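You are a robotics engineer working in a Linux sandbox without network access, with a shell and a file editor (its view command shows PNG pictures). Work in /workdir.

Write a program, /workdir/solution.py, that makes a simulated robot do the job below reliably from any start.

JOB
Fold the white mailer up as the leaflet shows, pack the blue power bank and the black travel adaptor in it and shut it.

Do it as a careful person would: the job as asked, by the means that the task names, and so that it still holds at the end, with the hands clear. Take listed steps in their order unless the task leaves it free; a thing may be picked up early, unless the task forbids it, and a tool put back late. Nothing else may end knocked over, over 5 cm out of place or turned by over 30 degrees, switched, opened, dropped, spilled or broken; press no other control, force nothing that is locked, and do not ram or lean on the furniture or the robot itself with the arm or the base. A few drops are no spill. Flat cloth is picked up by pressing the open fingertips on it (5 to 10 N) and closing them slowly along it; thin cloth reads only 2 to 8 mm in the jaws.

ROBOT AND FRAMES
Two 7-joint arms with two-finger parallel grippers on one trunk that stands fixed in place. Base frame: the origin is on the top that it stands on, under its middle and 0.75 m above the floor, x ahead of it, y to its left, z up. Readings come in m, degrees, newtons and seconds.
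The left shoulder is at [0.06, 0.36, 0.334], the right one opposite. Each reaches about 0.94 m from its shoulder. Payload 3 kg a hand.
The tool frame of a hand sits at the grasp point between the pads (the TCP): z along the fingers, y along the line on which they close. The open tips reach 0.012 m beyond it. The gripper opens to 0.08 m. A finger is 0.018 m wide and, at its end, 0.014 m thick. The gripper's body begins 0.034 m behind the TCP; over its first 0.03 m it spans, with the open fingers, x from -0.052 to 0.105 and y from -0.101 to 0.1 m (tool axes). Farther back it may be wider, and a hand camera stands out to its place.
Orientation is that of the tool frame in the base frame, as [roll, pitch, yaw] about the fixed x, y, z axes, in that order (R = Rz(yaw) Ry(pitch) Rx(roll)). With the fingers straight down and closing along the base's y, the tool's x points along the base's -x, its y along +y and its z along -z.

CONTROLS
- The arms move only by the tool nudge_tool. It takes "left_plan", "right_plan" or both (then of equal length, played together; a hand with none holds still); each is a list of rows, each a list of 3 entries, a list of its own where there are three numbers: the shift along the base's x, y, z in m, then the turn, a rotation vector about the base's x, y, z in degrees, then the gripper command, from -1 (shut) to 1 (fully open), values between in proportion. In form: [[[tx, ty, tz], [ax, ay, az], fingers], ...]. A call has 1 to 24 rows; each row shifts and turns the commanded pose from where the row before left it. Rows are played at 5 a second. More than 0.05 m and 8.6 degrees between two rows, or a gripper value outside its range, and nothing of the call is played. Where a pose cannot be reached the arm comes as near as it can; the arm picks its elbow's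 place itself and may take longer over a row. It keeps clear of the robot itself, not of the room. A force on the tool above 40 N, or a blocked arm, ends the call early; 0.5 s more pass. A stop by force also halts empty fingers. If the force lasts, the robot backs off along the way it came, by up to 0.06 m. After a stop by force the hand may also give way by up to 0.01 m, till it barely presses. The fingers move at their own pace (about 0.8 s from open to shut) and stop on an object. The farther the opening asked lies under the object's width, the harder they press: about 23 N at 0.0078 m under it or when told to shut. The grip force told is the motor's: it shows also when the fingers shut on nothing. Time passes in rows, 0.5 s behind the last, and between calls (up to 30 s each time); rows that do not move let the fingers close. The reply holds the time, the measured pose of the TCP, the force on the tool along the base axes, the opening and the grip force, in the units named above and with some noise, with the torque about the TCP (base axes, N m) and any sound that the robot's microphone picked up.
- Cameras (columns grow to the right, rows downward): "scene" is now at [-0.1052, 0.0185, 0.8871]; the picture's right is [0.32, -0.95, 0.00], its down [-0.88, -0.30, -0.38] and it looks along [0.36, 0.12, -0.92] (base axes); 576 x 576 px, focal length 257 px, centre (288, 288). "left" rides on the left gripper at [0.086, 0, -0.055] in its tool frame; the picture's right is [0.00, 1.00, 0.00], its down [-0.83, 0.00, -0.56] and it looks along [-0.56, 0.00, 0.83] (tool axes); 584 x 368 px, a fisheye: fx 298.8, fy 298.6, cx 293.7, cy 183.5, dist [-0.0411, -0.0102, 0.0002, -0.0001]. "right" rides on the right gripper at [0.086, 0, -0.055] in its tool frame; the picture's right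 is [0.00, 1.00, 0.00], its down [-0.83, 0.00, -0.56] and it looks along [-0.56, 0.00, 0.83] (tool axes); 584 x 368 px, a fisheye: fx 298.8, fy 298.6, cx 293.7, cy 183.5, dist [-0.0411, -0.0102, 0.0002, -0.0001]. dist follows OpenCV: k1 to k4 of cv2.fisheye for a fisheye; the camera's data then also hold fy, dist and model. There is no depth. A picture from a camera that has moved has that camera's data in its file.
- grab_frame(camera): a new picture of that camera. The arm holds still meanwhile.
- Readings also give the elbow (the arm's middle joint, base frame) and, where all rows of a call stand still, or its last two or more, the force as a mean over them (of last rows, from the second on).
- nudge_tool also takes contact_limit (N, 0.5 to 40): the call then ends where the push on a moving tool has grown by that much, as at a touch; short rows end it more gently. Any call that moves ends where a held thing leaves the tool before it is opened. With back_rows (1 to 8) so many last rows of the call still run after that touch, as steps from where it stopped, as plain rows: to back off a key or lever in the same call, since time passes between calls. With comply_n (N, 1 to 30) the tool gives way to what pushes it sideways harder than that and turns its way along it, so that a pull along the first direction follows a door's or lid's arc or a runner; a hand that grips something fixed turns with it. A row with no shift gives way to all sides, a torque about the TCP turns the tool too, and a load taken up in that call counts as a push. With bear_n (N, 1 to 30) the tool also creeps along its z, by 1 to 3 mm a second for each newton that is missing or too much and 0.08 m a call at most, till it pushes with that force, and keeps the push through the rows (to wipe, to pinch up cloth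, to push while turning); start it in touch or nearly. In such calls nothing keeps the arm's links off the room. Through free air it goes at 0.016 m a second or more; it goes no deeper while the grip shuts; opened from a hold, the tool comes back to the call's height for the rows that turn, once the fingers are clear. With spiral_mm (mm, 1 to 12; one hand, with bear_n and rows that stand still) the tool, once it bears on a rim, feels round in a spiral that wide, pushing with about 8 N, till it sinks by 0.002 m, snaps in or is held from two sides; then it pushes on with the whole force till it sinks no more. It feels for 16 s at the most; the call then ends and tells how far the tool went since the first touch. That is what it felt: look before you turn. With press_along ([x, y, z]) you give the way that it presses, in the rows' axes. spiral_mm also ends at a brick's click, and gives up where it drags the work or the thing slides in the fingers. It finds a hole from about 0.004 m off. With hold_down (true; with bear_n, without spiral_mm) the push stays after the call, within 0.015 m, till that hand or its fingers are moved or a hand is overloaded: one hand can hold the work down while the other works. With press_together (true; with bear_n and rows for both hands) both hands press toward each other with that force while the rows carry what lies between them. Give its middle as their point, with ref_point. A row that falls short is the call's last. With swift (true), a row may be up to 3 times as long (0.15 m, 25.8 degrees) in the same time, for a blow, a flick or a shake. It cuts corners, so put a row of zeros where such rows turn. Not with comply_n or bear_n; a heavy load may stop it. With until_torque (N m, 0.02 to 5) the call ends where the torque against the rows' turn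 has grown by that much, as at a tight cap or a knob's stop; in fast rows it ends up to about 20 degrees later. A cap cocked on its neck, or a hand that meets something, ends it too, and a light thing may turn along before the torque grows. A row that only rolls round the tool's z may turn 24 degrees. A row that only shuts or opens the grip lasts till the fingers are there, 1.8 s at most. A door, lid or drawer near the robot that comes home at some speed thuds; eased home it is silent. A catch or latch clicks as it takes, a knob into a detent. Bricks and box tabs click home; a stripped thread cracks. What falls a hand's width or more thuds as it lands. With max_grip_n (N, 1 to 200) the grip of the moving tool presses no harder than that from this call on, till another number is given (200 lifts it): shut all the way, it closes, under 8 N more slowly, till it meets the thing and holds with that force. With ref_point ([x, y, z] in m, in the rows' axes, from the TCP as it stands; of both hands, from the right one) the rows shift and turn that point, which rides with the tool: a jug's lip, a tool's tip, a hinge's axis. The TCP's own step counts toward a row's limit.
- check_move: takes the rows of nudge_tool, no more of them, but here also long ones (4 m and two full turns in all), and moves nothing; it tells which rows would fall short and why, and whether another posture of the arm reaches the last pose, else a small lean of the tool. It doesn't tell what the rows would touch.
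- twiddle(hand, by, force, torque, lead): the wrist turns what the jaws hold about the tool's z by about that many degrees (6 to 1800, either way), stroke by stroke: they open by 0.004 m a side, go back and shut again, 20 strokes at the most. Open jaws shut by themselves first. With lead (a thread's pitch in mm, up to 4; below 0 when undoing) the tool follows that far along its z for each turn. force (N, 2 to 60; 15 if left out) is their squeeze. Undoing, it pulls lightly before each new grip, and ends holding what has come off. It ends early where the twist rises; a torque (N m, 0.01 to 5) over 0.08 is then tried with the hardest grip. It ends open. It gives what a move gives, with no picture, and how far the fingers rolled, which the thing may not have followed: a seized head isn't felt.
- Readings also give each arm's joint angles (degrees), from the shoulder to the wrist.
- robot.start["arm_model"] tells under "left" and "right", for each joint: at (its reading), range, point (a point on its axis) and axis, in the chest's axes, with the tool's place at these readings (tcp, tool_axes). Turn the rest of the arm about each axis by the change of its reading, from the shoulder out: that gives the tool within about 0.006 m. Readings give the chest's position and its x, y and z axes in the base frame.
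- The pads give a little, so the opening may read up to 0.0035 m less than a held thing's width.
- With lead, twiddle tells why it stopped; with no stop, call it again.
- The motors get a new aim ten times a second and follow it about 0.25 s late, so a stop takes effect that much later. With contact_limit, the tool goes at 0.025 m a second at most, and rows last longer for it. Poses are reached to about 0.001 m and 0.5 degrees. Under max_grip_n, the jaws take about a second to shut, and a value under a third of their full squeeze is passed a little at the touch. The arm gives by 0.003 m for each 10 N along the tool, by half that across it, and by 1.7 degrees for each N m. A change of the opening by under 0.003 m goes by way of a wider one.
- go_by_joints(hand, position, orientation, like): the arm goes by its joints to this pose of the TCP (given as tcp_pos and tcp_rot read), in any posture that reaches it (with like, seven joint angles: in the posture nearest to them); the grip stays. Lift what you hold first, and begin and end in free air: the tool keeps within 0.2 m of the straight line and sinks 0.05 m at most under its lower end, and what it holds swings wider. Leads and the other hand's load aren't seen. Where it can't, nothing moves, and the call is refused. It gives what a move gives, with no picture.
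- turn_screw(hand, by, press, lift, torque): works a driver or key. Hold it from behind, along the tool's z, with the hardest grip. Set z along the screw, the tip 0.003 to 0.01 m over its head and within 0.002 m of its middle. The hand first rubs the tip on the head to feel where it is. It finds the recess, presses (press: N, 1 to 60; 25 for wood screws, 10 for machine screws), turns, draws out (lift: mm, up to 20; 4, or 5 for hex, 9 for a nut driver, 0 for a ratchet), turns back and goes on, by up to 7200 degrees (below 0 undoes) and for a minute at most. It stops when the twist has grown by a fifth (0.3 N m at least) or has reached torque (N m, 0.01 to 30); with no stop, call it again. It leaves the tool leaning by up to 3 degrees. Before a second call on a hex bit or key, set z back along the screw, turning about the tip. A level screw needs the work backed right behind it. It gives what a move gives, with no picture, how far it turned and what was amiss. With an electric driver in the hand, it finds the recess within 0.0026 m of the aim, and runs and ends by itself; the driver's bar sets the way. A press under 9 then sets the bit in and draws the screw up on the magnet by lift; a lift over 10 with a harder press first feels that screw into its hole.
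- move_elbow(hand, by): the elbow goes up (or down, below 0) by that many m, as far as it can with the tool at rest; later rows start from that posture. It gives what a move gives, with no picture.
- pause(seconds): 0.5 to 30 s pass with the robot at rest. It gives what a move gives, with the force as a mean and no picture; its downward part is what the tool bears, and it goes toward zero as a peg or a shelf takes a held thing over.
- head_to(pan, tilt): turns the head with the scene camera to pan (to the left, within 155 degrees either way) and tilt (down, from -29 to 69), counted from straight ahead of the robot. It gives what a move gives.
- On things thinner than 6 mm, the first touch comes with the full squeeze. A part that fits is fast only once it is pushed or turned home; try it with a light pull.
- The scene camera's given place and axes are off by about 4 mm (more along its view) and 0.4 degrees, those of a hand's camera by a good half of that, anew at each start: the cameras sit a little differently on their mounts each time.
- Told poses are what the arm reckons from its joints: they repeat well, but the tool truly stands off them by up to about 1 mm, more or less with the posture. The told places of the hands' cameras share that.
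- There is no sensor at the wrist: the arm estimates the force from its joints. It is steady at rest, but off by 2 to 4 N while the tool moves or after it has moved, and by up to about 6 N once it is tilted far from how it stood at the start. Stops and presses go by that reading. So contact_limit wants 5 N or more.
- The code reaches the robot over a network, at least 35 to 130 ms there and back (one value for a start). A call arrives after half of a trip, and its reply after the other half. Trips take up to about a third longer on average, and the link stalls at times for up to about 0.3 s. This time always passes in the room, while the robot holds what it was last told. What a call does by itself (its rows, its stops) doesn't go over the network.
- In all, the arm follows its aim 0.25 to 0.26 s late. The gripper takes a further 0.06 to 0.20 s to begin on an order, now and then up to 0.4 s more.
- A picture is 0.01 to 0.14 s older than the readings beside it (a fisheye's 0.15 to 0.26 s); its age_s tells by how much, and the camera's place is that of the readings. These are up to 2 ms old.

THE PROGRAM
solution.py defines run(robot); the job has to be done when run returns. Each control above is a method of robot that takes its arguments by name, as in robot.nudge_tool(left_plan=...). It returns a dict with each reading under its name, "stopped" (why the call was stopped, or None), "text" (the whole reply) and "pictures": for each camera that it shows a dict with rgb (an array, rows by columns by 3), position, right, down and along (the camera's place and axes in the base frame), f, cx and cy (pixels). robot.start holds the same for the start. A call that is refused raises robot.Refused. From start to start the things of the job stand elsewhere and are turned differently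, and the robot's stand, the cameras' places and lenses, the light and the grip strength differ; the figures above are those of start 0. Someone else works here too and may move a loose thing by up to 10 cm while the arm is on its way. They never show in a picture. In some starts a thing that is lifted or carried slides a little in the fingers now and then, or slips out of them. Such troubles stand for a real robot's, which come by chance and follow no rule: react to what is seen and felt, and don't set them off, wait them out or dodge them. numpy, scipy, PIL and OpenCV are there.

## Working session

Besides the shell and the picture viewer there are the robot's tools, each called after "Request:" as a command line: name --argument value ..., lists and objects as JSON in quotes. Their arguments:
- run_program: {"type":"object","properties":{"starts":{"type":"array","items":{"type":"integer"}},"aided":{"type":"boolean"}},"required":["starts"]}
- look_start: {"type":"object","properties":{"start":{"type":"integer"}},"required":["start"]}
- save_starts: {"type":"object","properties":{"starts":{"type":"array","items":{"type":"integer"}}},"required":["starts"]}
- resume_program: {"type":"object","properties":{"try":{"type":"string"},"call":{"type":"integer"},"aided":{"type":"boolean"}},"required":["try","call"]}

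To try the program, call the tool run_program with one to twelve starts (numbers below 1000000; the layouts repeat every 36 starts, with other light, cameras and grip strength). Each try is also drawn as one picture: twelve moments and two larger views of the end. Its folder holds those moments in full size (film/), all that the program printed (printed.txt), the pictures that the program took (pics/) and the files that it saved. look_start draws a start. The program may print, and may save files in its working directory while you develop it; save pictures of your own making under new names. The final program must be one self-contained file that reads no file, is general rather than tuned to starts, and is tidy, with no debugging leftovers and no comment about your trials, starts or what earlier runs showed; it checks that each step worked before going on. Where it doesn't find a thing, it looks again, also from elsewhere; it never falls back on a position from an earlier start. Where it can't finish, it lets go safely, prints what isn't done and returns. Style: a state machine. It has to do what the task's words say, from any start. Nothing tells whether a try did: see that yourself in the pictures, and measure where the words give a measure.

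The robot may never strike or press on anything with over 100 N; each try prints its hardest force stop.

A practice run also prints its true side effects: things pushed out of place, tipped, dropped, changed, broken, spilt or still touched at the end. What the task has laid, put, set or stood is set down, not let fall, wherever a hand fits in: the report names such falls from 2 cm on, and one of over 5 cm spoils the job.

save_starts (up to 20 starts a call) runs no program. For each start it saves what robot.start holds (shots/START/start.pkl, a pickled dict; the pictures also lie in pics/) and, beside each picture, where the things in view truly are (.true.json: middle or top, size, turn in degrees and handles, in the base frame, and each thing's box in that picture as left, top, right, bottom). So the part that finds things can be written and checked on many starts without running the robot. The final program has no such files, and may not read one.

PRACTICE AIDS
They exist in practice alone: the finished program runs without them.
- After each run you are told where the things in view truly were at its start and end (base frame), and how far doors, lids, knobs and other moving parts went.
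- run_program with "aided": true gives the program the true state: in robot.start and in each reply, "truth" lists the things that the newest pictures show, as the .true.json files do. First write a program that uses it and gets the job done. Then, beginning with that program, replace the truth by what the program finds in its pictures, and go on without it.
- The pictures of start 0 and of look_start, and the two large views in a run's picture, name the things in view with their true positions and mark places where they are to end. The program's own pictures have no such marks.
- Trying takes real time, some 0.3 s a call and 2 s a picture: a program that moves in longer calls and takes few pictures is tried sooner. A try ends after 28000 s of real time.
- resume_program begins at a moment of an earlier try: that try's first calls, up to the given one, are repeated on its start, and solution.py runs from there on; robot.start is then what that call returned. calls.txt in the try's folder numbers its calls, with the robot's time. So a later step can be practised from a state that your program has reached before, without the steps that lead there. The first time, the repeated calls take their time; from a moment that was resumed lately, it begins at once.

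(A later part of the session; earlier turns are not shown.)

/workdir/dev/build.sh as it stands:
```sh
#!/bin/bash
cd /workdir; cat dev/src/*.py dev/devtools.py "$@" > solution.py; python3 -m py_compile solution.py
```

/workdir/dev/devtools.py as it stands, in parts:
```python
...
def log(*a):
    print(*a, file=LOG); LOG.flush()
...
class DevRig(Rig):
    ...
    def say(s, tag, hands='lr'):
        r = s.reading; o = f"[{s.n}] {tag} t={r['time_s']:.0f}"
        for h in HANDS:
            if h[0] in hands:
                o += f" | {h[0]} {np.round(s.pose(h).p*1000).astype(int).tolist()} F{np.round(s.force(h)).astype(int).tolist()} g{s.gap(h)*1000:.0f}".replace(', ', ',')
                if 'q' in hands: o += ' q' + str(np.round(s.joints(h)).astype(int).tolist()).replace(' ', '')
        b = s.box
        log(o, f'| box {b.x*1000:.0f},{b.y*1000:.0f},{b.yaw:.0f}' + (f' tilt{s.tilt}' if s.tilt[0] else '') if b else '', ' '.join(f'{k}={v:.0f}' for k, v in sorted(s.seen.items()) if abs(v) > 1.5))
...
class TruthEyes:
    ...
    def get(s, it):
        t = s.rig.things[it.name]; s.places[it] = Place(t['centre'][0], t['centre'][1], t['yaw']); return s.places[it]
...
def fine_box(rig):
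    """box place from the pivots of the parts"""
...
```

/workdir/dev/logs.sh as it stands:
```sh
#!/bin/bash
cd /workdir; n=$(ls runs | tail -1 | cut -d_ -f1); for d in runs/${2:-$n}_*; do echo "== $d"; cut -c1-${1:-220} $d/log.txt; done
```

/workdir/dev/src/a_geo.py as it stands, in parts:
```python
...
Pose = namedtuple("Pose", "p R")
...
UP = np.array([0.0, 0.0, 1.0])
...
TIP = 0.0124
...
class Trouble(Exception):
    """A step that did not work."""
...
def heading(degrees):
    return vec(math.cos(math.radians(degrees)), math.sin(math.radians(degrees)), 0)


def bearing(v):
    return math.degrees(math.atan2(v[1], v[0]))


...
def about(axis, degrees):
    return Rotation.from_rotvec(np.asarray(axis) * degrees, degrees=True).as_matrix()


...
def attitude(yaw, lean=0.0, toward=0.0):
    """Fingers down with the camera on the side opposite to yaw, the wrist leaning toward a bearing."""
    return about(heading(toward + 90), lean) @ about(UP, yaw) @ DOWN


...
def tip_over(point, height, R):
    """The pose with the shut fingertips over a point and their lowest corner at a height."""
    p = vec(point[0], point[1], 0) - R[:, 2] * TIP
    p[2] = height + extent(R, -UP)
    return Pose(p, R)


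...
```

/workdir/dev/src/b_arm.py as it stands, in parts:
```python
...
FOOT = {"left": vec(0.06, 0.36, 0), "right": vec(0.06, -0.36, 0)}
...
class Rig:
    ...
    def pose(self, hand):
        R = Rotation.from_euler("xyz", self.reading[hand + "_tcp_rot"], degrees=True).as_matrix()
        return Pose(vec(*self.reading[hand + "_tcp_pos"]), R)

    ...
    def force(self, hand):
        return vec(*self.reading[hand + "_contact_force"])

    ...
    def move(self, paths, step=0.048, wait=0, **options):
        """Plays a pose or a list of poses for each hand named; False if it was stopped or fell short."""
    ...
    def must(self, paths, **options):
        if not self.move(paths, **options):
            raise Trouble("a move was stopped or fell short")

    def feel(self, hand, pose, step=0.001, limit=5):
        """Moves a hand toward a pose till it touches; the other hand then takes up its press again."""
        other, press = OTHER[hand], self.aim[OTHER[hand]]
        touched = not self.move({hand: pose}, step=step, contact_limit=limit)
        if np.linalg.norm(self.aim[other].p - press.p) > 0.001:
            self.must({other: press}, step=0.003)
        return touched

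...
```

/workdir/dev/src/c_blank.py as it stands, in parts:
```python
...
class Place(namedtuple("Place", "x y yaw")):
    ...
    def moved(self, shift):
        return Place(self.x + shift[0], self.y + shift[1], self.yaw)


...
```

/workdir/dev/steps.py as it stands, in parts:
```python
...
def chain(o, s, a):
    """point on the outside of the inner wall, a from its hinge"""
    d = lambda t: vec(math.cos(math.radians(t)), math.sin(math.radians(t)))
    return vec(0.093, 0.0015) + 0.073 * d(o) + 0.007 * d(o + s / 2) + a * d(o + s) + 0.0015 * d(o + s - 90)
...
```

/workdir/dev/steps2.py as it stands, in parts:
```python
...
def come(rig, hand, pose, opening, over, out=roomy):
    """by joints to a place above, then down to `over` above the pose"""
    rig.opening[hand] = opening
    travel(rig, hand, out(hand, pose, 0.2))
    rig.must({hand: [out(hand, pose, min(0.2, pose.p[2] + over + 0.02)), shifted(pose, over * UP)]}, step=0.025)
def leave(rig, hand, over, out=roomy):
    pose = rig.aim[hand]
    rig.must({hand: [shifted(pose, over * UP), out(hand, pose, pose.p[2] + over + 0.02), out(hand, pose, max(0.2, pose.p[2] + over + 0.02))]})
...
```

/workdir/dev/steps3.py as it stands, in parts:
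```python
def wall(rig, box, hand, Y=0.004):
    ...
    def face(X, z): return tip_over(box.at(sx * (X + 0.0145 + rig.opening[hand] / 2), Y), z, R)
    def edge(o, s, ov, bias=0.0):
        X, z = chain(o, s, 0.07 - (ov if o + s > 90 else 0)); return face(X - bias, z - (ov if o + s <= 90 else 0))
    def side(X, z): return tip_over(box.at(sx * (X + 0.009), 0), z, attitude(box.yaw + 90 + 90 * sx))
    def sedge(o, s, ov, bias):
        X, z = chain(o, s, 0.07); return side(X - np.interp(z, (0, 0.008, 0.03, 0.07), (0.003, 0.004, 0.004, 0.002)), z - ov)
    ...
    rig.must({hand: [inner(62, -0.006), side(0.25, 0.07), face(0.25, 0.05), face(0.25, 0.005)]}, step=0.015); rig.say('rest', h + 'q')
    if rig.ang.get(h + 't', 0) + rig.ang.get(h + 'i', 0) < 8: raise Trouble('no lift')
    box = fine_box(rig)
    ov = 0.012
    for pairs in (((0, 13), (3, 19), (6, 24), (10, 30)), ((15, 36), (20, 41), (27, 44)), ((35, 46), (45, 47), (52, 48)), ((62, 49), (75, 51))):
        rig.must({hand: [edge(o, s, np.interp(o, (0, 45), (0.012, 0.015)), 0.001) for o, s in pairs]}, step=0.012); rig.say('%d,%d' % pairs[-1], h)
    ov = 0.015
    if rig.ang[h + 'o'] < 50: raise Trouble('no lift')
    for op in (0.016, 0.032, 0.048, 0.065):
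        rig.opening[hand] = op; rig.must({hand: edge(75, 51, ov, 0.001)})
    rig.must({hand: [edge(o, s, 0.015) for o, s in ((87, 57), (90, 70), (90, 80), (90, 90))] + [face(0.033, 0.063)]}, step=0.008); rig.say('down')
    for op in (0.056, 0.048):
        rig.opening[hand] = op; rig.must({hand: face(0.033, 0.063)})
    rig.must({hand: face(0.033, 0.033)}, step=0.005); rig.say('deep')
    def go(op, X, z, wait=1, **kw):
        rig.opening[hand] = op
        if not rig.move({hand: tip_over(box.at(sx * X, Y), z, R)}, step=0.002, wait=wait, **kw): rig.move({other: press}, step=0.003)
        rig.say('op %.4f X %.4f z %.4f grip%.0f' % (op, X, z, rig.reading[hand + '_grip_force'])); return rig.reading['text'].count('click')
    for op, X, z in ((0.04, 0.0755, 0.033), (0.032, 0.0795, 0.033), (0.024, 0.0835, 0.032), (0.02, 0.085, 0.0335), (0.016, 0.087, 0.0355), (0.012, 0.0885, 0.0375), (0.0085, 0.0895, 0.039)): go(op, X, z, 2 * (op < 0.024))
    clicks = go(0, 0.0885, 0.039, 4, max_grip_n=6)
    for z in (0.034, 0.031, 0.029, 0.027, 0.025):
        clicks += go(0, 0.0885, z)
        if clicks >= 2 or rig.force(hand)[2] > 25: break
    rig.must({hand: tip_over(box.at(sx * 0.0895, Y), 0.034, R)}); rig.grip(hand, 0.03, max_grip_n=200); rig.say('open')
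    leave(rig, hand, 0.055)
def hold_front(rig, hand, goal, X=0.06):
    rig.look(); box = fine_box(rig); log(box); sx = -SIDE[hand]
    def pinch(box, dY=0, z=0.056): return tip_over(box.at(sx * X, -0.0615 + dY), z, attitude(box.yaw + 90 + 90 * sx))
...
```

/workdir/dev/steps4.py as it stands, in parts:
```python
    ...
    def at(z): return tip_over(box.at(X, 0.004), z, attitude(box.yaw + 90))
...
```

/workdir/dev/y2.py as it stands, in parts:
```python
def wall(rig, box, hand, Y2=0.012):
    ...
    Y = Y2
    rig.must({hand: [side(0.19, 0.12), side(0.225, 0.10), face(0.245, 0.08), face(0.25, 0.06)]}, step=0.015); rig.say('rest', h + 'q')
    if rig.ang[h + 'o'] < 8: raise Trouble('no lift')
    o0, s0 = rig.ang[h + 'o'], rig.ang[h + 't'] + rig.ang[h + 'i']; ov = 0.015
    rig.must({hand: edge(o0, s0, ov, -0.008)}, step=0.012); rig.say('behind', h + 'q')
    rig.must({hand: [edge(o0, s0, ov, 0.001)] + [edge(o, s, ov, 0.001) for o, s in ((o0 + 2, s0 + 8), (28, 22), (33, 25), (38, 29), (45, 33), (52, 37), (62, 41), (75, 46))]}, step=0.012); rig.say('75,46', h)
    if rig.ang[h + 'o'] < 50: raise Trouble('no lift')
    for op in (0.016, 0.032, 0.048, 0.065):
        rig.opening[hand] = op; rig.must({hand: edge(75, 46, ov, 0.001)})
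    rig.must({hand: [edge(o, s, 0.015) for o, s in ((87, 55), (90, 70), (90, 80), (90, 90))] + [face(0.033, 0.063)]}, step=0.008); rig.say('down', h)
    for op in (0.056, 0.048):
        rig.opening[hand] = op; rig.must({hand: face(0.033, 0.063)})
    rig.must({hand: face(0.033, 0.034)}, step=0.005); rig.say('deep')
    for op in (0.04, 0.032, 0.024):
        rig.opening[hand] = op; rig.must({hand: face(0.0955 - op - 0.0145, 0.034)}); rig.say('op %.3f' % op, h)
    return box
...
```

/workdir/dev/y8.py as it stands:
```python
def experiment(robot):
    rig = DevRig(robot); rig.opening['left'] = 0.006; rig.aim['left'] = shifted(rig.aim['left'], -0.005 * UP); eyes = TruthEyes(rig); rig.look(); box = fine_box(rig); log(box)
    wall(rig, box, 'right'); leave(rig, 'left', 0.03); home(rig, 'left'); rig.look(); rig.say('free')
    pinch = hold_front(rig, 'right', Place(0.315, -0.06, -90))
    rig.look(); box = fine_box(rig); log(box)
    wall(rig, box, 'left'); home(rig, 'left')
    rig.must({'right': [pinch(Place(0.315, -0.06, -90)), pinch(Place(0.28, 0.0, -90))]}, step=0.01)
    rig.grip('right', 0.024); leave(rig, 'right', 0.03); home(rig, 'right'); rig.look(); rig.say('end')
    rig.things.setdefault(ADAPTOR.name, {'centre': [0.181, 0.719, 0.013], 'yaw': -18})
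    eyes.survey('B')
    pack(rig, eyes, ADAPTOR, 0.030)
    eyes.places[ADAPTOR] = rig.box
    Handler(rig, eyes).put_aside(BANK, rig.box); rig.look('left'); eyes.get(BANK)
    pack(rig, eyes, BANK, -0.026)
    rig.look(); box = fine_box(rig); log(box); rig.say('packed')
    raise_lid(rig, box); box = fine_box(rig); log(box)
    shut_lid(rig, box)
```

```bash
cd /workdir; dev/logs.sh 230
```

```text
== runs/063_start9
Place(x=np.float64(0.29735736370336496), y=np.float64(0.07400274658839205), yaw=-89.11930157997068)
[3] over t=444 | r [301,-186,15] F[2,0,0] g0 q[35,17,1,170,2,-7,-56] | box 297,74,-89 B=88 F=87 L=-80 lbe=84 lfe=86 lw=87 rfe=86
z0 -9.99999999999994e-05 [-0.5 -0.8  6.5]
[ 0.3013 -0.1856  0.0131] [ 0.5  0.1 -0.3]
   [6] nudge_tool stopped in row 10 (right hand): the force on the tool changed by as much as was asked; the commanded pose now  
[7] touched t=451 | l [297,166,74] F[0,0,18] g4 | r [301,-179,13] F[1,0,0] g0 | box 297,74,-89 B=87 F=88 L=-80 lbe=85 lfe=87 lw=87 rfe=86
err 0.0011257618223932191
[8] pushed t=452 | l [297,166,74] F[-1,2,17] g4 | r [302,-178,13] F[0,-8,0] g0 | box 298,74,-89 B=87 F=88 L=-80 lbe=85 lfe=87 lw=87 rfe=86
[9] s 20 t=454 | r [302,-174,38] F[1,-6,0] g0 | box 298,75,-89 B=88 F=88 L=-80 lbe=86 lfe=88 lw=87 rfe=86 ri=10 rt=10
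[10] s 40 t=455 | r [301,-161,60] F[2,-7,3] g0 | box 298,75,-89 B=88 F=88 lbe=86 lfe=88 lw=87 rbe=88 rfe=86 ri=23 rt=16
[11] s 62 t=457 | r [301,-141,77] F[0,-4,1] g0 | box 298,76,-89 B=88 F=88 lbe=86 lfe=88 lw=87 rbe=88 rfe=86 ri=46 rt=15
[12] held t=460 | r [301,-141,77] F[1,-4,1] g0 | box 298,76,-89 B=88 F=88 lbe=86 lfe=88 lw=87 rbe=88 rfe=86 ri=46 rt=15
[13] rest t=464 | r [307,-192,18] F[0,0,1] g0 q[32,16,6,169,14,-5,23] | box 298,76,-89 B=88 F=88 L=-80 lbe=86 lfe=88 lw=87 rbe=88 ri=21 rt=2
[14] 10,30 t=466 | r [306,-163,62] F[1,-2,0] g0 | box 298,76,-89 B=88 F=88 L=-80 lbe=86 lfe=88 lw=87 rbe=88 ri=30 ro=5 rt=7
[15] 27,44 t=468 | r [305,-125,105] F[0,-2,-2] g0 | box 298,76,-89 B=88 F=88 lbe=87 lfe=89 lw=87 rbe=88 rfe=86 ri=42 ro=19 rt=14
[16] 52,48 t=470 | r [305,-69,134] F[1,-1,1] g0 | box 298,76,-89 B=88 F=88 lbe=87 lfe=89 lw=87 rbe=88 rfe=86 ri=47 ro=45 rt=15 rw=88
[17] 75,51 t=472 | r [304,-16,138] F[1,-1,1] g0 | box 298,76,-89 B=88 F=88 lbe=87 lfe=89 lw=87 rbe=88 rfe=87 ri=48 ro=68 rt=15 rw=88
[22] down t=480 | l [297,166,74] F[0,1,17] g4 | r [304,-4,76] F[0,0,2] g65 | box 298,76,-89 B=88 F=88 lbe=86 lfe=89 lw=87 rbe=89 rfe=89 ri=98 ro=88 rt=16 rw=88
[25] deep t=484 | l [297,166,74] F[0,1,17] g4 | r [304,5,47] F[0,0,2] g48 | box 298,76,-89 B=88 F=88 lbe=86 lfe=89 lw=87 rbe=90 rfe=90 ri=124 ro=90 rt=13 rw=88
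[26] op 0.0400 X 0.0755 z 0.0330 grip3 t=485 | l [297,166,74] F[0,1,17] g4 | r [304,0,47] F[1,-2,4] g37 | box 298,76,-89 B=88 F=88 lbe=86 lfe=89 lw=87 rbe=90 rfe=90 ri=134 ro=90 rt=10 rw=88
[27] op 0.0320 X 0.0795 z 0.0330 grip0 t=487 | l [297,166,74] F[-1,1,17] g4 | r [303,-4,47] F[2,0,3] g35 | box 298,76,-89 B=88 F=88 lbe=86 lfe=89 lw=87 rbe=90 rfe=90 ri=138 ro=90 rt=10 rw=88
[28] op 0.0240 X 0.0835 z 0.0320 grip8 t=488 | l [297,166,74] F[-1,1,17] g4 | r [304,-6,47] F[0,1,7] g25 | box 298,76,-89 B=88 F=88 lbe=86 lfe=89 lw=87 rbe=90 rfe=90 ri=137 ro=90 rt=19 rw=88
   [29] nudge_tool stopped in row 4 (right hand): the held thing left the tool; the commanded pose is now the measured one 
[30] op 0.0200 X 0.0850 z 0.0335 grip1 t=491 | l [298,166,74] F[0,2,20] g5 | r [304,-11,48] F[0,3,2] g21 | box 298,74,-89 B=89 F=88 lbe=85 lfe=86 lw=87 rbe=90 rfe=90 ri=131 ro=90 rt=32 rw=88
[31] op 0.0160 X 0.0870 z 0.0355 grip8 t=492 | l [298,166,74] F[0,1,20] g4 | r [304,-12,47] F[4,1,0] g17 | box 298,74,-89 B=89 F=88 lbe=85 lfe=87 lw=87 rbe=90 rfe=90 ri=130 ro=90 rt=36 rw=88
[32] op 0.0120 X 0.0885 z 0.0375 grip10 t=494 | l [298,166,74] F[0,2,20] g4 | r [304,-14,49] F[1,-1,0] g13 | box 298,74,-89 tilt(1, 0.002) B=89 F=88 lbe=86 lfe=87 lw=87 rbe=90 rfe=90 ri=126 ro=90 rt=46 rw=88
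[33] op 0.0085 X 0.0895 z 0.0390 grip14 t=495 | l [298,166,74] F[0,4,20] g4 | r [304,-15,50] F[1,1,-2] g10 | box 298,74,-89 tilt(1, 0.003) B=89 F=88 lbe=86 lfe=87 lw=87 rbe=90 rfe=90 ri=124 ro=90 rt=53 rw=88
[34] op 0.0000 X 0.0885 z 0.0390 grip7 t=497 | l [298,166,73] F[0,3,20] g4 | r [304,-14,50] F[2,-3,-1] g11 | box 298,74,-89 tilt(1, 0.003) B=89 F=88 lbe=86 lfe=88 lw=87 rbe=90 rfe=90 ri=123 ro=90 rt=54 rw=88
[35] op 0.0000 X 0.0885 z 0.0340 grip8 t=498 | l [298,166,73] F[-2,1,21] g4 | r [304,-15,47] F[0,-8,5] g11 | box 298,74,-89 B=89 F=88 lbe=86 lfe=87 lw=87 rbe=90 rfe=90 ri=122 ro=90 rt=55 rw=88
[36] op 0.0000 X 0.0885 z 0.0310 grip6 t=499 | l [298,166,73] F[-1,2,21] g4 | r [304,-15,47] F[0,-8,11] g11 | box 298,74,-89 B=89 F=88 lbe=86 lfe=87 lw=87 rbe=90 rfe=90 ri=122 ro=90 rt=55 rw=88
[37] op 0.0000 X 0.0885 z 0.0290 grip9 t=500 | l [298,166,73] F[-1,2,21] g4 | r [304,-14,45] F[1,-11,14] g11 | box 298,74,-89 B=89 F=88 lbe=85 lfe=87 lw=87 rbe=90 rfe=90 ri=122 ro=90 rt=55 rw=88
[38] op 0.0000 X 0.0885 z 0.0270 grip8 t=501 | l [298,166,73] F[-1,2,21] g4 | r [304,-14,45] F[-2,-10,20] g11 | box 298,75,-89 B=89 F=88 lbe=85 lfe=87 lw=87 rbe=90 rfe=90 ri=121 ro=90 rt=55 rw=88
[39] op 0.0000 X 0.0885 z 0.0250 grip8 t=502 | l [298,166,73] F[-1,2,21] g4 | r [304,-14,45] F[-3,-10,22] g11 | box 298,75,-89 B=89 F=88 lbe=85 lfe=87 lw=87 rbe=90 rfe=90 ri=121 ro=90 rt=56 rw=88
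[41] open t=504 | l [298,166,74] F[0,2,21] g4 | r [303,-14,46] F[2,1,2] g30 | box 298,75,-89 B=89 F=88 lbe=85 lfe=87 lw=87 rbe=90 rfe=90 ri=118 ro=90 rt=46 rw=88
[45] free t=509 | l [420,360,260] F[0,0,0] g6 | r [303,-14,199] F[0,-1,0] g30 | box 297,74,-89 B=70 F=80 L=-80 T=92 lbe=83 lfe=85 lw=87 rbe=89 rfe=86 ri=79 ro=51 rt=31 rw=88
Place(x=np.float64(0.29735418067189506), y=np.float64(0.07399663044528171), yaw=-89.02452160845999)
   [49] nudge_tool stopped in row 2 (right hand): the force on the tool passed its limit at 40 N (the readings are from after the 
Traceback (most recent call last):
  File "solution.py", line 755, in run
    try: experiment(robot)
         ~~~~~~~~~~^^^^^^^
  File "solution.py", line 1022, in experiment
    pinch = hold_front(rig, 'right', Place(0.315, -0.06, -90))
  File "solution.py", line 975, in hold_front
    come(rig, hand, pinch(box, -0.002), 0.024, 0.03); rig.must({hand: pinch(box, -0.002)}, step=0.015)
                                                      ~~~~~~~~^^^^^^^^^^^^^^^^^^^^^^^^^^^^^^^^^^^^^^^^
  File "solution.py", line 243, in must
    raise Trouble("a move was stopped or fell short")
<run_path>.Trouble: a move was stopped or fell short
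```

```bash
cd /workdir; dev/logs.sh 260 054 | sed 's/ l \[[^|]*|//; s/B=[^ ]* //; s/ F=[^ ]*//; s/ lbe=[^ ]*//; s/ lfe=[^ ]*//; s/ rbe=[^ ]*//; s/ rfe=[^ ]*//; s/ L=-80//' | cut -c1-170
```

```text
== runs/054_start9
[4] free t=513 | r [313,-16,199] F[1,0,0] g30 | box 299,72,-88 L=-81 T=92 lw=78 ri=97 ro=90 rt=82
Place(x=np.float64(0.2994), y=np.float64(0.0716), yaw=-88.50913787541207)
[10] pinched t=520 | r [240,10,68] F[1,0,1] g3 q[61,12,3,153,-2,14,-26] | box 300,71,-88 L=-81 T=92 lw=78 ri=97 ro=90 rt=82
[11] carried t=524 | r [253,-120,68] F[1,1,0] g3 q[51,2,1,172,0,6,-39] | box 314,-61,-90 L=-81 T=92 lw=78 ri=97 ro=90 rt=82
[12] pressed t=524 | r [254,-120,68] F[0,-2,10] g3 | box 315,-61,-90 L=-81 T=92 lw=78 ri=97 ro=90 rt=82
Place(x=np.float64(0.31520000000000004), y=np.float64(-0.061), yaw=-90.0)
[15] over t=529 | box 315,-61,-90 L=-81 ri=97 ro=90 rt=82 rw=78
   [16] nudge_tool stopped in row 7 (left hand): the force on the tool passed its limit at 40 N (the readings are from after the  
z0 0.0
   [19] nudge_tool stopped in row 10 (left hand): the force on the tool changed by as much as was asked; the commanded pose now l 
[20] touched t=536 | r [254,-120,68] F[-1,-2,10] g3 | box 315,-61,-90 L=-81 ri=97 ro=90 rt=82 rw=78
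err 0.0013999999999999846
[21] pushed t=538 | r [254,-120,68] F[1,-1,3] g3 | box 315,-61,-90 L=-81 ri=97 ro=90 rt=82 rw=78
[22] 19 t=540 | box 315,-61,-90 li=13 lo=19 lt=14 lw=78 ri=97 ro=90 rt=82 rw=78
[24] held t=546 | box 316,-61,-90 li=11 lo=57 lt=19 lw=78 ri=97 ro=90 rt=82 rw=78
[25] rest t=551 | box 315,-61,-90 L=-81 lo=24 lt=6 ri=97 ro=90 rt=82 rw=78
[26] 75,46 t=556 | box 315,-61,-90 L=-81 li=6 lo=87 lt=13 lw=78 ri=97 ro=90 rt=82
[31] down t=565 | r [254,-120,68] F[0,-1,6] g3 | box 315,-61,-90 L=-81 li=10 lo=90 lt=97 lw=78 ri=97 ro=90 rt=82
[34] deep t=569 | r [254,-120,68] F[0,-2,6] g3 | box 316,-61,-90 L=-81 li=39 lo=89 lt=98 lw=78 ri=97 ro=90 rt=82
[35] op 0.0400 X 0.0755 z 0.0330 grip1 t=570 | r [254,-120,68] F[-1,0,9] g3 | box 315,-61,-90 L=-81 li=44 lo=90 lt=100 lw=78 ri=97 ro=90 rt=82
[36] op 0.0320 X 0.0795 z 0.0330 grip1 t=571 | r [254,-120,68] F[0,0,9] g3 | box 315,-61,-90 L=-81 li=54 lo=90 lt=99 lw=78 ri=97 ro=90 rt=82
[37] op 0.0240 X 0.0835 z 0.0320 grip0 t=573 | r [254,-120,68] F[-1,0,9] g3 | box 315,-61,-90 L=-81 li=62 lo=90 lt=99 lw=78 ri=97 ro=90 rt=82
[38] op 0.0200 X 0.0850 z 0.0335 grip7 t=574 | r [254,-119,68] F[1,0,7] g3 | box 315,-60,-90 L=-81 li=71 lo=89 lt=93 lw=78 ri=97 ro=90 rt=82
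[39] op 0.0160 X 0.0870 z 0.0355 grip14 t=576 | r [254,-119,68] F[1,0,7] g3 | box 315,-60,-90 L=-81 li=84 lo=89 lt=84 lw=78 ri=97 ro=90 rt=82
[40] op 0.0120 X 0.0885 z 0.0375 grip13 t=578 | r [254,-119,68] F[-1,0,8] g3 | box 316,-60,-90 tilt(1, 0.003) L=-81 li=99 lo=90 lt=74 lw=78 ri=97 ro=90 rt=83
[41] op 0.0085 X 0.0895 z 0.0390 grip8 t=579 | r [253,-120,68] F[0,-1,8] g3 | box 316,-60,-90 tilt(1, 0.003) L=-81 li=105 lo=90 lt=75 lw=78 ri=97 ro=90 rt=83
[42] op 0.0000 X 0.0885 z 0.0390 grip8 t=580 | r [254,-120,66] F[0,0,1] g3 | box 315,-62,-90 L=-81 li=104 lo=90 lt=76 lw=78 ri=97 ro=90 rt=83
[43] op 0.0000 X 0.0885 z 0.0340 grip7 t=582 | r [254,-120,65] F[0,2,1] g3 | box 315,-63,-90 tilt(1, 0.003) L=-81 li=103 lo=90 lt=77 lw=78 ri=97 ro=90 rt=83
   [44] nudge_tool  heard: click, click
[44] op 0.0000 X 0.0885 z 0.0310 grip8 t=583 | r [254,-120,65] F[1,2,1] g3 | box 315,-63,-90 tilt(1, 0.003) L=-81 li=99 lo=90 lt=81 lw=78 ri=97 ro=90 rt=83
[46] open t=586 | r [253,-120,65] F[1,1,0] g3 | box 315,-62,-90 tilt(1, 0.004) L=-81 li=98 lo=90 lt=81 lw=78 ri=97 ro=90 rt=83
[53] end t=597 | r [420,-360,260] F[2,0,0] g24 | box 279,-2,-90 li=98 lo=90 lt=81 lw=78 ri=97 ro=90 rt=83 rw=78
```

```bash
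cd /workdir; python3 - <<'E'
s=open('dev/steps3.py').read()
a=s.index("    def sedge(o, s, ov, bias):")
b=s.index("    for op in (0.016, 0.032, 0.048, 0.065):")
new='''    R0 = attitude(box.yaw + 90 + 90 * sx); out = sx * heading(box.yaw); along = heading(box.yaw + 90)
    radial = bearing(box.at(sx * 0.25, 0) - FOOT[hand]); cA = R0.T @ (-0.009 * out - 0.0145 * along) + (0, 0, TIP)
    def att(yaw, lean): return about(heading(radial + 90), lean) @ about(UP, -sx * yaw) @ R0
    def touch(X, z, R, c, Y): return Pose(box.at(sx * X, Y, z) - R @ c, R)
    def A(X, z, yaw=6, lean=0): return touch(X, z, att(yaw, lean), cA, -0.0145)
    come(rig, hand, A(0.251, 0.0), 0, 0.003, forward); rig.say('over', h + 'q')
    rig.move({hand: A(0.251, -0.002)}, step=0.001, wait=2); z0 = rig.pose(hand).p[2] - TIP; log('z0', z0, rig.force(hand))
    z0 += 0.0008; rig.must({hand: A(0.251, z0)}, wait=1); log(rig.pose(hand).p, rig.force(hand))
    rig.feel(hand, A(0.235, z0)); rig.say('touched')
    err = float((rig.pose(hand).p - A(0.243, 0).p) @ heading(box.yaw)) * sx; log('err', err)
    box = box.moved(err * sx * heading(box.yaw))
    rig.must({hand: A(0.240, z0)}, step=0.001, wait=1); rig.say('pushed')
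    def corner(o, s, bias): return chain(o, s, 0.07 - bias) + (0, z0)
    rig.must({hand: [A(*corner(0, s, 0.0035)) for s in (1, 3, 6, 10)]}); rig.say('up', h)
    X, z = corner(0, 10, 0.0035)
    rig.must({hand: [A(X, z, 6, l) for l in (4, 8, 12, 15)]}, wait=1); rig.say('leaned', h + 'q')
    both = A(X, z, 0, 15); cB = both.R.T @ (box.at(sx * X, 0.0145, z) - both.p); log('cA', cA, 'cB', cB)
    def B(X, z, yaw=0, lean=0): return touch(X, z, att(yaw, lean), cB, 0.0145)
    rig.must({hand: [A(X, z, 3, 15), both, B(X, z, -3, 15), B(X, z, -5, 15)]}, wait=1); rig.say('handed', h)
    rig.must({hand: [B(X, z, -5, l) for l in (11, 7, 3, 0)] + [B(X, z)]}, wait=1); rig.say('upright', h + 'q')
    for pairs in (((3, 11), (7, 13), (10, 15)), ((13, 19), (16, 23), (19, 26))):
        rig.must({hand: [B(*(corner(o, s, 0) - (0.0035, 0))) for o, s in pairs]}); rig.say('%d,%d' % pairs[-1], h)
    rig.must({hand: [B(*(corner(o, s, 0) - (0.002, 0))) for o, s in ((25, 29), (31, 32), (38, 35), (45, 38), (50, 42))]}, step=0.008, wait=10); rig.say('held', h)
    rig.must({hand: [side(0.19, 0.12), side(0.225, 0.10), face(0.245, 0.08), face(0.25, 0.04)]}, step=0.015); rig.say('rest', h + 'q')
    if rig.ang.get(h + 'o', 0) < 8: raise Trouble('no lift')
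    box = fine_box(rig)
    ov = 0.015
    rig.must({hand: [edge(o, s, ov, 0.001) for o, s in ((18, 2), (22, 3), (25, 5), (27, 11), (28, 22), (33, 25), (38, 29), (45, 33), (52, 37), (62, 41), (75, 46))]}, step=0.012); rig.say('75,46', h)
    if rig.ang[h + 'o'] < 50: raise Trouble('no lift')
'''
s=s[:a]+new+s[b:]
s=s.replace("edge(75, 51, ov, 0.001)","edge(75, 46, ov, 0.001)").replace("((87, 57), (90, 70)","((87, 55), (90, 70)")
s=s.replace("    leave(rig, hand, 0.055)\n","    leave(rig, hand, 0.055)\n    if clicks < 2: raise Trouble('not latched')\n")
open('dev/steps3.py','w').write(s)
E
python3 - <<'E'
import numpy as np
# sign check: B must move outward for positive yaw
for sx in (1,-1):
    yaw=-90; out=sx*np.array([np.cos(np.radians(yaw)),np.sin(np.radians(yaw)),0]); along=np.array([1,0,0.])
    print(sx, np.cross([0,0,-sx],along)@out)
E
dev/build.sh dev/steps.py dev/steps2.py dev/steps3.py dev/steps4.py dev/y8.py
cat > dev/short.sh <<'E'
#!/bin/bash
cd /workdir; dev/logs.sh 300 $2 | sed -E 's/ (lbe|lfe|rbe|rfe)=(8[3-9]|9[0-3])//g; s/ L=-8[01]//; s/ B=(8[6-9]|9[01])//; s/ F=(8[6-9]|9[01])//; s/np.float64//g; s/the commanded pose.*//' | cut -c1-${1:-170}
E
chmod +x dev/short.sh
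```

```text
1 1.0
-1 1.0
```

Request:
resume_program --try "058_start9" --call 229 --aided true

```text
start 9: the program ran to its end; ended at 511 s after 42 calls; force stops 1, the hardest at 40 N; side effects: post box left front ear is still touched; post box left back ear is still touched; picture: runs/064_start9/film.png
truly, at the start (base frame, m): white mailer middle [0.078, 0.155, 0.002], turned -91.0 degrees; blue power bank middle [0.261, 0.551, 0.011], turned 72.0 degrees; white mailer inside top [0.082, 0.155, 0.003], turned -91.0 degrees; black travel adaptor middle [0.256, -0.165, 0.013], turned 87.0 degrees; yellow long-sleeved t-shirt middle [0.565, 0.044, 0.024], its own corners (two of the hem, then the upper outer ends) [[0.627, 0.084, 0.009], [0.631, 0.043, 0.006], [0.601, -0.035, 0.008], [0.488, 0.052, 0.006]], the middle of its top edge [0.589, -0.039, 0.006], 18% lying open; red t-shirt middle [0.552, 0.34, 0.023], its own corners (two of the hem, then the upper outer ends) [[0.636, 0.308, 0.007], [0.553, 0.295, 0.026], [0.521, 0.387, 0.006], [0.629, 0.224, 0.006]], the middle of its top edge [0.461, 0.346, 0.008], 25% lying open; laundry tray middle [0.56, 0.19, 0.02], turned -90.0 degrees; white mailer tuck flap middle [0.365, 0.149, 0.002], turned to -0.0 degrees (shut 90.0, open 0.0); mailer leaflet middle [0.591, 0.748, 0.133], turned -91.0 degrees; white mailer left lid wing middle [0.275, 0.26, 0.002], turned to 0.0 degrees (shut 90.0, open 0.0); white mailer right lid wing middle [0.27, 0.041, 0.002], turned to 0.0 degrees (shut 90.0, open 0.0); white mailer lid middle [0.272, 0.151, 0.002], turned to -0.0 degrees (shut 90.0, open 0.0); white mailer left back ear middle [0.177, 0.271, 0.002], turned to 0.0 degrees (shut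 90.0, open 0.0); white mailer left inner wall middle [0.082, 0.364, 0.002], turned to 0.0 degrees (shut 90.0, open 0.0); white mailer right back ear middle [0.171, 0.035, 0.002], turned to 0.0 degrees (shut 90.0, open 0.0)
truly, at the end (base frame, m): white mailer middle [0.299, 0.077, 0.002], turned -89.0 degrees; blue power bank middle [0.261, 0.551, 0.011], turned 72.0 degrees; white mailer inside top [0.303, 0.077, 0.003], turned -89.0 degrees; white mailer left back ear middle [0.331, 0.169, 0.037], turned to 87.8 degrees (shut 90.0, open 0.0); white mailer left front ear middle [0.263, 0.166, 0.037], turned to 91.4 degrees (shut 90.0, open 0.0); white mailer left outer wall middle [0.297, 0.207, 0.002], turned to 0.6 degrees (shut 90.0, open 0.0); white mailer left wall top middle [0.297, 0.247, 0.002], turned to 0.4 degrees (shut 90.0, open 0.0); white mailer back wall middle [0.36, 0.078, 0.038], turned to 89.8 degrees (shut 90.0, open 0.0); white mailer front wall middle [0.236, 0.077, 0.038], turned to 88.9 degrees (shut 90.0, open 0.0); white mailer left lid wing middle [0.414, 0.162, 0.112], turned to 86.4 degrees (shut 90.0, open 0.0); white mailer right wall top middle [0.3, -0.013, 0.075], turned to 79.7 degrees (shut 90.0, open 0.0); white mailer left inner wall middle [0.296, 0.286, 0.003], turned to -0.1 degrees (shut 90.0, open 0.0); white mailer right lid wing middle [0.415, -0.004, 0.112], turned to 87.9 degrees (shut 90.0, open 0.0); white mailer lid middle [0.419, 0.079, 0.085], turned to -79.5 degrees (shut 90.0, open 0.0); white mailer right inner wall middle [0.299, -0.009, 0.04], turned to 99.7 degrees (shut 90.0, open 0.0); white mailer right outer wall middle [0.3, -0.016, 0.038], turned to 89.7 degrees (shut 90.0, open 0.0)
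truly, parts that move: white mailer tuck flap turns from 90 (shut) to 0 (open) degrees: -0 at the start, -0 to 92.1 on the way, 92.1 at the end; white mailer left lid wing turns from 90 (shut) to 0 (open) degrees: 0 at the start, 0 to 86.7 on the way, 86.4 at the end; white mailer right lid wing turns from 90 (shut) to 0 (open) degrees: 0 at the start, 0 to 88.2 on the way, 87.9 at the end; white mailer lid turns from 90 (shut) to 0 (open) degrees: -0 at the start, -79.5 to -0 on the way, -79.5 at the end; white mailer left back ear turns from 90 (shut) to 0 (open) degrees: 0 at the start, 0 to 91.1 on the way, 87.8 at the end; white mailer left inner wall turns from 90 (shut) to 0 (open) degrees: 0 at the start, -0.1 to 0 on the way, -0.1 at the end; white mailer right back ear turns from 90 (shut) to 0 (open) degrees: 0 at the start, 0 to 90 on the way, 89.6 at the end; white mailer left front ear turns from 90 (shut) to 0 (open) degrees: 86.4 at the start, 86.1 to 93.6 on the way, 91.4 at the end
```

```bash
cd /workdir; dev/short.sh
```

```text
== runs/064_start9
Place(x=(0.29735736370336496), y=(0.07400274658839205), yaw=-89.11930157997068)
[3] over t=444 | r [300,-187,15] F[2,-1,1] g0 q[37,17,-2,170,-4,-6,-46] | box 297,74,-89 lw=87
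z0 0.0 [-0.3 -2.3  6.3]
[ 0.3002 -0.187   0.0132] [ 0.5 -0.3 -0.4]
   [6] nudge_tool stopped in row 11 (right hand): the force on the tool changed by as much as was asked; 
[7] touched t=451 | l [297,166,74] F[0,1,18] g4 | r [300,-180,13] F[0,-2,0] g0 | box 297,74,-89 lw=87
err 0.0002501088778782913
[8] pushed t=452 | l [297,167,74] F[-1,2,18] g4 | r [300,-179,13] F[2,-9,2] g0 | box 297,74,-89 lw=87
[9] up t=454 | r [300,-178,25] F[-1,-8,0] g0 | box 297,75,-89 lw=87 ri=4 rt=4
[10] leaned t=455 | r [302,-176,24] F[2,-7,0] g0 q[34,14,3,161,-2,20,-46] | box 297,75,-89 lw=87 ri=4 rt=4
cA [-0.009   0.0145  0.0124] cB [-0.0085 -0.0139  0.0064]
[11] handed t=457 | r [304,-175,23] F[0,-8,1] g0 | box 298,75,-89 lw=87 ri=4 rt=4
[12] upright t=459 | r [301,-176,19] F[2,-8,0] g0 q[37,16,-1,169,-5,-5,-49] | box 298,76,-89 lw=87 ri=4 rt=4
[13] 10,15 t=460 | r [301,-168,52] F[2,-4,1] g0 | box 298,77,-89 lw=87 ri=10 ro=7 rt=10
[14] 19,26 t=461 | r [301,-150,85] F[1,-3,1] g0 | box 298,77,-89 lw=87 ri=14 ro=16 rt=17
[16] held t=467 | r [300,-74,141] F[2,-1,1] g0 | box 298,77,-89 lw=87 ri=10 ro=54 rt=24
[17] rest t=472 | r [305,-190,53] F[2,0,1] g0 q[18,6,10,171,-25,3,52] | box 298,77,-89 lw=87 ro=22 rt=9
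[18] 75,46 t=477 | r [303,-20,140] F[1,-1,0] g0 | box 298,77,-89 lw=87 ri=7 ro=85 rt=18 rw=88
[23] down t=485 | l [297,166,74] F[0,0,18] g4 | r [302,-2,76] F[3,1,3] g65 | box 298,77,-89 lw=87 ri=11 ro=90 rt=95 rw=88
[26] deep t=489 | l [297,166,74] F[-1,0,18] g4 | r [302,6,46] F[3,1,1] g48 | box 298,77,-89 lw=87 ri=36 ro=90 rt=100 rw=88
   [27] nudge_tool stopped in row 2 (left hand): the force on the tool passed its limit at 40 N (the readings are from after the  
[28] op 0.0400 X 0.0755 z 0.0330 grip0 t=492 | l [298,166,74] F[0,0,19] g4 | r [302,3,46] F[1,3,0] g49 | box 298,78,-89 lw=87 ri=41 ro=90 rt=98 rw=88
[29] op 0.0320 X 0.0795 z 0.0330 grip1 t=493 | l [298,165,74] F[0,0,18] g4 | r [303,-2,46] F[0,2,2] g32 | box 298,79,-89 lfe=94 lw=86 ri=54 ro=90 rt=99 rw=88
[30] op 0.0240 X 0.0835 z 0.0320 grip3 t=495 | l [298,165,74] F[0,0,18] g4 | r [303,-4,45] F[2,6,1] g24 | box 298,79,-89 lfe=94 lw=86 ri=61 ro=90 rt=99 rw=88
[31] op 0.0200 X 0.0850 z 0.0335 grip12 t=496 | l [298,165,74] F[0,0,18] g4 | r [303,-5,46] F[1,6,0] g22 | box 298,79,-89 lfe=94 lw=86 ri=66 ro=89 rt=97 rw=88
[32] op 0.0160 X 0.0870 z 0.0355 grip17 t=498 | l [298,165,74] F[-1,2,18] g4 | r [303,-7,49] F[1,6,-1] g18 | box 298,78,-89 tilt(1, 0.002) lw=86 ri=82 ro=89 rt=85 rw=88
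[33] op 0.0120 X 0.0885 z 0.0375 grip19 t=499 | l [298,165,74] F[0,2,18] g4 | r [303,-10,50] F[1,3,0] g14 | box 298,78,-89 tilt(1, 0.003) lw=86 ri=96 ro=89 rt=75 rw=88
[34] op 0.0085 X 0.0895 z 0.0390 grip27 t=500 | l [299,165,74] F[2,1,18] g4 | r [303,-12,51] F[1,-2,-1] g9 | box 298,77,-90 tilt(1, 0.003) lw=86 ri=106 ro=90 rt=74 rw=88
[35] op 0.0000 X 0.0885 z 0.0390 grip28 t=502 | l [298,165,74] F[2,1,18] g4 | r [303,-12,51] F[0,-4,0] g9 | box 299,77,-89 tilt(1, 0.003) lw=86 ri=106 ro=90 rt=74 rw=88
[36] op 0.0000 X 0.0885 z 0.0340 grip27 t=503 | l [298,165,74] F[2,0,18] g4 | r [303,-12,48] F[0,-8,8] g9 | box 299,77,-89 lw=86 ri=105 ro=90 rt=75 rw=88
[37] op 0.0000 X 0.0885 z 0.0310 grip28 t=504 | l [298,165,74] F[2,0,18] g4 | r [304,-12,48] F[-2,-11,16] g9 | box 299,77,-89 lw=86 ri=105 ro=90 rt=75 rw=88
[38] op 0.0000 X 0.0885 z 0.0290 grip27 t=505 | l [298,165,74] F[2,0,18] g4 | r [304,-12,48] F[-2,-10,21] g9 | box 299,77,-89 lw=86 ri=105 ro=90 rt=75 rw=88
[39] op 0.0000 X 0.0885 z 0.0270 grip28 t=506 | l [298,165,74] F[2,1,17] g4 | r [304,-12,48] F[-4,-11,27] g9 | box 299,77,-89 lw=86 ri=104 ro=90 rt=77 rw=88
[41] open t=509 | l [298,165,74] F[2,1,18] g4 | r [304,-13,48] F[1,-1,0] g30 | box 299,77,-89 lw=86 ri=100 ro=90 rt=79 rw=88
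Traceback (most recent call last):
  File "solution.py", line 755, in run
    try: experiment(robot)
         ~~~~~~~~~~^^^^^^^
  File "solution.py", line 1029, in experiment
    wall(rig, box, 'right'); leave(rig, 'left', 0.03); home(rig, 'left'); rig.look(); rig.say('free')
    ~~~~^^^^^^^^^^^^^^^^^^^
  File "solution.py", line 979, in wall
    if clicks < 2: raise Trouble('not latched')
                   ^^^^^^^^^^^^^^^^^^^^^^^^^^^^
<run_path>.Trouble: not latched
```

```bash
cd /workdir; python3 - <<'E'
s=open('dev/steps3.py').read()
a=s.index("    clicks = go(0, 0.0885, 0.039, 4, max_grip_n=6)")
b=s.index("    rig.must({hand: tip_over(box.at(sx * 0.0895, Y), 0.034, R)})")
new='''    clicks = 0
    for grip in (6, 9, 6):
        clicks += go(0.014, 0.0885, 0.039, 1)
        clicks += go(0, 0.0885, 0.039, 4, max_grip_n=grip)
        for z in (0.034, 0.031, 0.029, 0.027, 0.025):
            clicks += go(0, 0.0885, z)
            if clicks >= 2 or rig.force(hand)[2] > 25: break
        if clicks >= 2: break
'''
s=s[:a]+new+s[b:]
open('dev/steps3.py','w').write(s)
E
dev/build.sh dev/steps.py dev/steps2.py dev/steps3.py dev/steps4.py dev/y8.py
```

```text
(no output)
```

Request:
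resume_program --try "058_start9" --call 229 --aided true

```text
start 9: the program ran to its end; ended at 523 s after 50 calls; force stops 1, the hardest at 40 N; side effects: post box front is still touched; picture: runs/065_start9/film.png
truly, at the start (base frame, m): white mailer middle [0.078, 0.155, 0.002], turned -91.0 degrees; blue power bank middle [0.261, 0.551, 0.011], turned 72.0 degrees; white mailer inside top [0.082, 0.155, 0.003], turned -91.0 degrees; black travel adaptor middle [0.256, -0.165, 0.013], turned 87.0 degrees; yellow long-sleeved t-shirt middle [0.565, 0.044, 0.024], its own corners (two of the hem, then the upper outer ends) [[0.627, 0.084, 0.009], [0.631, 0.043, 0.006], [0.601, -0.035, 0.008], [0.488, 0.052, 0.006]], the middle of its top edge [0.589, -0.039, 0.006], 18% lying open; red t-shirt middle [0.552, 0.34, 0.023], its own corners (two of the hem, then the upper outer ends) [[0.636, 0.308, 0.007], [0.553, 0.295, 0.026], [0.521, 0.387, 0.006], [0.629, 0.224, 0.006]], the middle of its top edge [0.461, 0.346, 0.008], 25% lying open; laundry tray middle [0.56, 0.19, 0.02], turned -90.0 degrees; white mailer tuck flap middle [0.365, 0.149, 0.002], turned to -0.0 degrees (shut 90.0, open 0.0); mailer leaflet middle [0.591, 0.748, 0.133], turned -91.0 degrees; white mailer left lid wing middle [0.275, 0.26, 0.002], turned to 0.0 degrees (shut 90.0, open 0.0); white mailer right lid wing middle [0.27, 0.041, 0.002], turned to 0.0 degrees (shut 90.0, open 0.0); white mailer lid middle [0.272, 0.151, 0.002], turned to -0.0 degrees (shut 90.0, open 0.0); white mailer left back ear middle [0.177, 0.271, 0.002], turned to 0.0 degrees (shut 90.0, open 0.0); white mailer left inner wall middle [0.082, 0.364, 0.002], turned to 0.0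 degrees (shut 90.0, open 0.0); white mailer right back ear middle [0.171, 0.035, 0.002], turned to 0.0 degrees (shut 90.0, open 0.0)
truly, at the end (base frame, m): white mailer middle [0.315, -0.061, 0.002], turned -90.0 degrees; blue power bank middle [0.261, 0.551, 0.011], turned 72.0 degrees; white mailer inside top [0.319, -0.061, 0.003], turned -90.0 degrees; white mailer right front ear middle [0.281, -0.151, 0.037], turned to 89.6 degrees (shut 90.0, open 0.0); white mailer front wall middle [0.253, -0.061, 0.038], turned to 90.0 degrees (shut 90.0, open 0.0); white mailer right wall top middle [0.315, -0.151, 0.075], turned to 81.7 degrees (shut 90.0, open 0.0); white mailer right inner wall middle [0.315, -0.147, 0.04], turned to 97.6 degrees (shut 90.0, open 0.0); white mailer right outer wall middle [0.315, -0.154, 0.038], turned to 89.7 degrees (shut 90.0, open 0.0); white mailer right back ear middle [0.35, -0.151, 0.038], turned to 89.5 degrees (shut 90.0, open 0.0); white mailer back wall middle [0.378, -0.06, 0.038], turned to 87.8 degrees (shut 90.0, open 0.0); white mailer left front ear middle [0.28, 0.031, 0.037], turned to 85.6 degrees (shut 90.0, open 0.0); white mailer left back ear middle [0.35, 0.03, 0.038], turned to 87.7 degrees (shut 90.0, open 0.0); white mailer right lid wing middle [0.435, -0.143, 0.11], turned to 88.0 degrees (shut 90.0, open 0.0); white mailer lid middle [0.438, -0.06, 0.083], turned to -79.7 degrees (shut 90.0, open 0.0); white mailer left outer wall middle [0.314, 0.069, 0.002], turned to 0.2 degrees (shut 90.0, open 0.0); white mailer left lid wing middle [0.434, 0.023, 0.11], turned to 86.5 degrees (shut 90.0, open 0.0)
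truly, parts that move: white mailer tuck flap turns from 90 (shut) to 0 (open) degrees: -0 at the start, -0 to 92.1 on the way, 92 at the end; white mailer left lid wing turns from 90 (shut) to 0 (open) degrees: 0 at the start, 0 to 86.7 on the way, 86.5 at the end; white mailer right lid wing turns from 90 (shut) to 0 (open) degrees: 0 at the start, 0 to 88.2 on the way, 88 at the end; white mailer lid turns from 90 (shut) to 0 (open) degrees: -0 at the start, -79.7 to -0 on the way, -79.7 at the end; white mailer left back ear turns from 90 (shut) to 0 (open) degrees: 0 at the start, 0 to 91 on the way, 87.7 at the end; white mailer left inner wall turns from 90 (shut) to 0 (open) degrees: 0 at the start, 0 to 0 on the way, -0 at the end; white mailer right back ear turns from 90 (shut) to 0 (open) degrees: 0 at the start, 0 to 90 on the way, 89.5 at the end; white mailer left front ear turns from 90 (shut) to 0 (open) degrees: 86.4 at the start, 85.6 to 93.8 on the way, 85.6 at the end
```

```bash
cd /workdir; dev/short.sh | tail -n +16
```

```text
[14] 19,26 t=461 | r [301,-151,85] F[1,-3,0] g0 | box 298,77,-89 lw=87 ri=14 ro=17 rt=15
[16] held t=467 | r [300,-75,142] F[1,-2,2] g0 | box 298,77,-89 lw=87 ri=13 ro=51 rt=26
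[17] rest t=472 | r [305,-191,54] F[2,0,1] g0 q[19,6,9,171,-25,3,51] | box 298,77,-89 lw=87 ro=20 rt=10
[18] 75,46 t=477 | r [303,-20,140] F[1,-1,1] g0 | box 298,77,-89 lw=87 ri=8 ro=83 rt=20 rw=88
[23] down t=485 | l [298,165,74] F[0,0,17] g4 | r [302,-3,76] F[4,0,2] g65 | box 298,77,-89 lw=87 ri=10 ro=90 rt=96 rw=88
[26] deep t=490 | l [298,165,74] F[-1,0,17] g4 | r [302,6,46] F[1,1,3] g48 | box 298,77,-89 lw=87 ri=37 ro=90 rt=100 rw=88
[27] op 0.0400 X 0.0755 z 0.0330 grip1 t=490 | l [298,165,74] F[-1,1,18] g4 | r [302,2,46] F[2,3,1] g40 | box 298,77,-89 lw=87 ri=43 ro=90 rt=100 rw=88
[28] op 0.0320 X 0.0795 z 0.0330 grip2 t=491 | l [298,166,74] F[-1,1,17] g4 | r [302,-2,46] F[2,1,0] g30 | box 298,77,-89 lw=87 ri=53 ro=90 rt=100 rw=88
[29] op 0.0240 X 0.0835 z 0.0320 grip1 t=493 | l [298,165,74] F[-1,0,16] g4 | r [302,-6,45] F[0,2,2] g24 | box 298,79,-89 lfe=94 lw=87 ri=63 ro=89 rt=98 rw=88
[30] op 0.0200 X 0.0850 z 0.0335 grip9 t=495 | l [298,165,74] F[0,0,17] g4 | r [302,-6,46] F[2,6,-2] g22 | box 298,78,-89 lfe=94 lw=87 ri=68 ro=89 rt=95 rw=88
[31] op 0.0160 X 0.0870 z 0.0355 grip15 t=496 | l [298,165,74] F[0,1,18] g4 | r [302,-8,49] F[1,5,-1] g18 | box 298,78,-89 tilt(1, 0.002) lw=87 ri=84 ro=89 rt=84 rw=88
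[32] op 0.0120 X 0.0885 z 0.0375 grip12 t=498 | l [298,166,74] F[-1,1,17] g4 | r [302,-10,51] F[2,4,-1] g14 | box 298,77,-89 tilt(1, 0.003) lw=87 ri=98 ro=89 rt=74 rw=88
[33] op 0.0085 X 0.0895 z 0.0390 grip4 t=499 | l [298,165,74] F[0,1,17] g4 | r [302,-12,51] F[1,2,-2] g10 | box 298,77,-89 tilt(1, 0.003) lw=86 ri=106 ro=90 rt=74 rw=88
   [34] nudge_tool  heard: click, click
[34] op 0.0140 X 0.0885 z 0.0390 grip0 t=500 | l [298,166,74] F[0,0,17] g4 | r [302,-11,52] F[1,-2,0] g14 | box 298,77,-89 tilt(1, 0.003) lw=86 ri=99 ro=90 rt=80 rw=88
[35] op 0.0000 X 0.0885 z 0.0390 grip28 t=502 | l [298,166,74] F[0,1,18] g4 | r [302,-11,52] F[0,-3,0] g9 | box 298,78,-89 lw=86 ri=99 ro=90 rt=81 rw=88
[36] op 0.0000 X 0.0885 z 0.0340 grip28 t=504 | l [298,166,74] F[0,1,17] g4 | r [302,-11,51] F[-3,-7,14] g9 | box 298,78,-89 lw=86 ri=99 ro=90 rt=81 rw=88
[38] open t=506 | l [298,166,74] F[0,1,17] g4 | r [302,-12,51] F[1,0,-1] g30 | box 298,78,-89 lw=86 ri=98 ro=90 rt=81 rw=88
[42] free t=511 | l [420,361,260] F[0,0,0] g6 | r [302,-12,201] F[2,0,0] g30 | box 297,78,-89 T=92 lw=86 ri=98 ro=90 rt=82 rw=88
Place(x=(0.29735418067189506), y=(0.07799663044528171), yaw=-89.02452160845999)
[48] pinched t=518 | r [237,17,68] F[1,-1,1] g3 q[61,12,3,152,-3,15,-24] | box 297,78,-89 lw=86 ri=98 ro=90 rt=82 rw=88
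[49] carried t=522 | r [253,-120,68] F[1,0,-1] g3 q[50,2,1,172,0,6,-39] | box 315,-61,-90 lw=86 ri=98 ro=90 rt=82 rw=88
   [50] nudge_tool stopped in row 1 (right hand): the force on the tool passed its limit at 40 N (the readings are from after the 
Traceback (most recent call last):
  File "solution.py", line 755, in run
    try: experiment(robot)
         ~~~~~~~~~~^^^^^^^
  File "solution.py", line 1034, in experiment
    pinch = hold_front(rig, 'right', Place(0.315, -0.06, -90))
  File "solution.py", line 990, in hold_front
    rig.must({hand: pinch(goal, 0, 0.053)}); rig.say('pressed', hand[0])
    ~~~~~~~~^^^^^^^^^^^^^^^^^^^^^^^^^^^^^^^
  File "solution.py", line 243, in must
    raise Trouble("a move was stopped or fell short")
<run_path>.Trouble: a move was stopped or fell short
```

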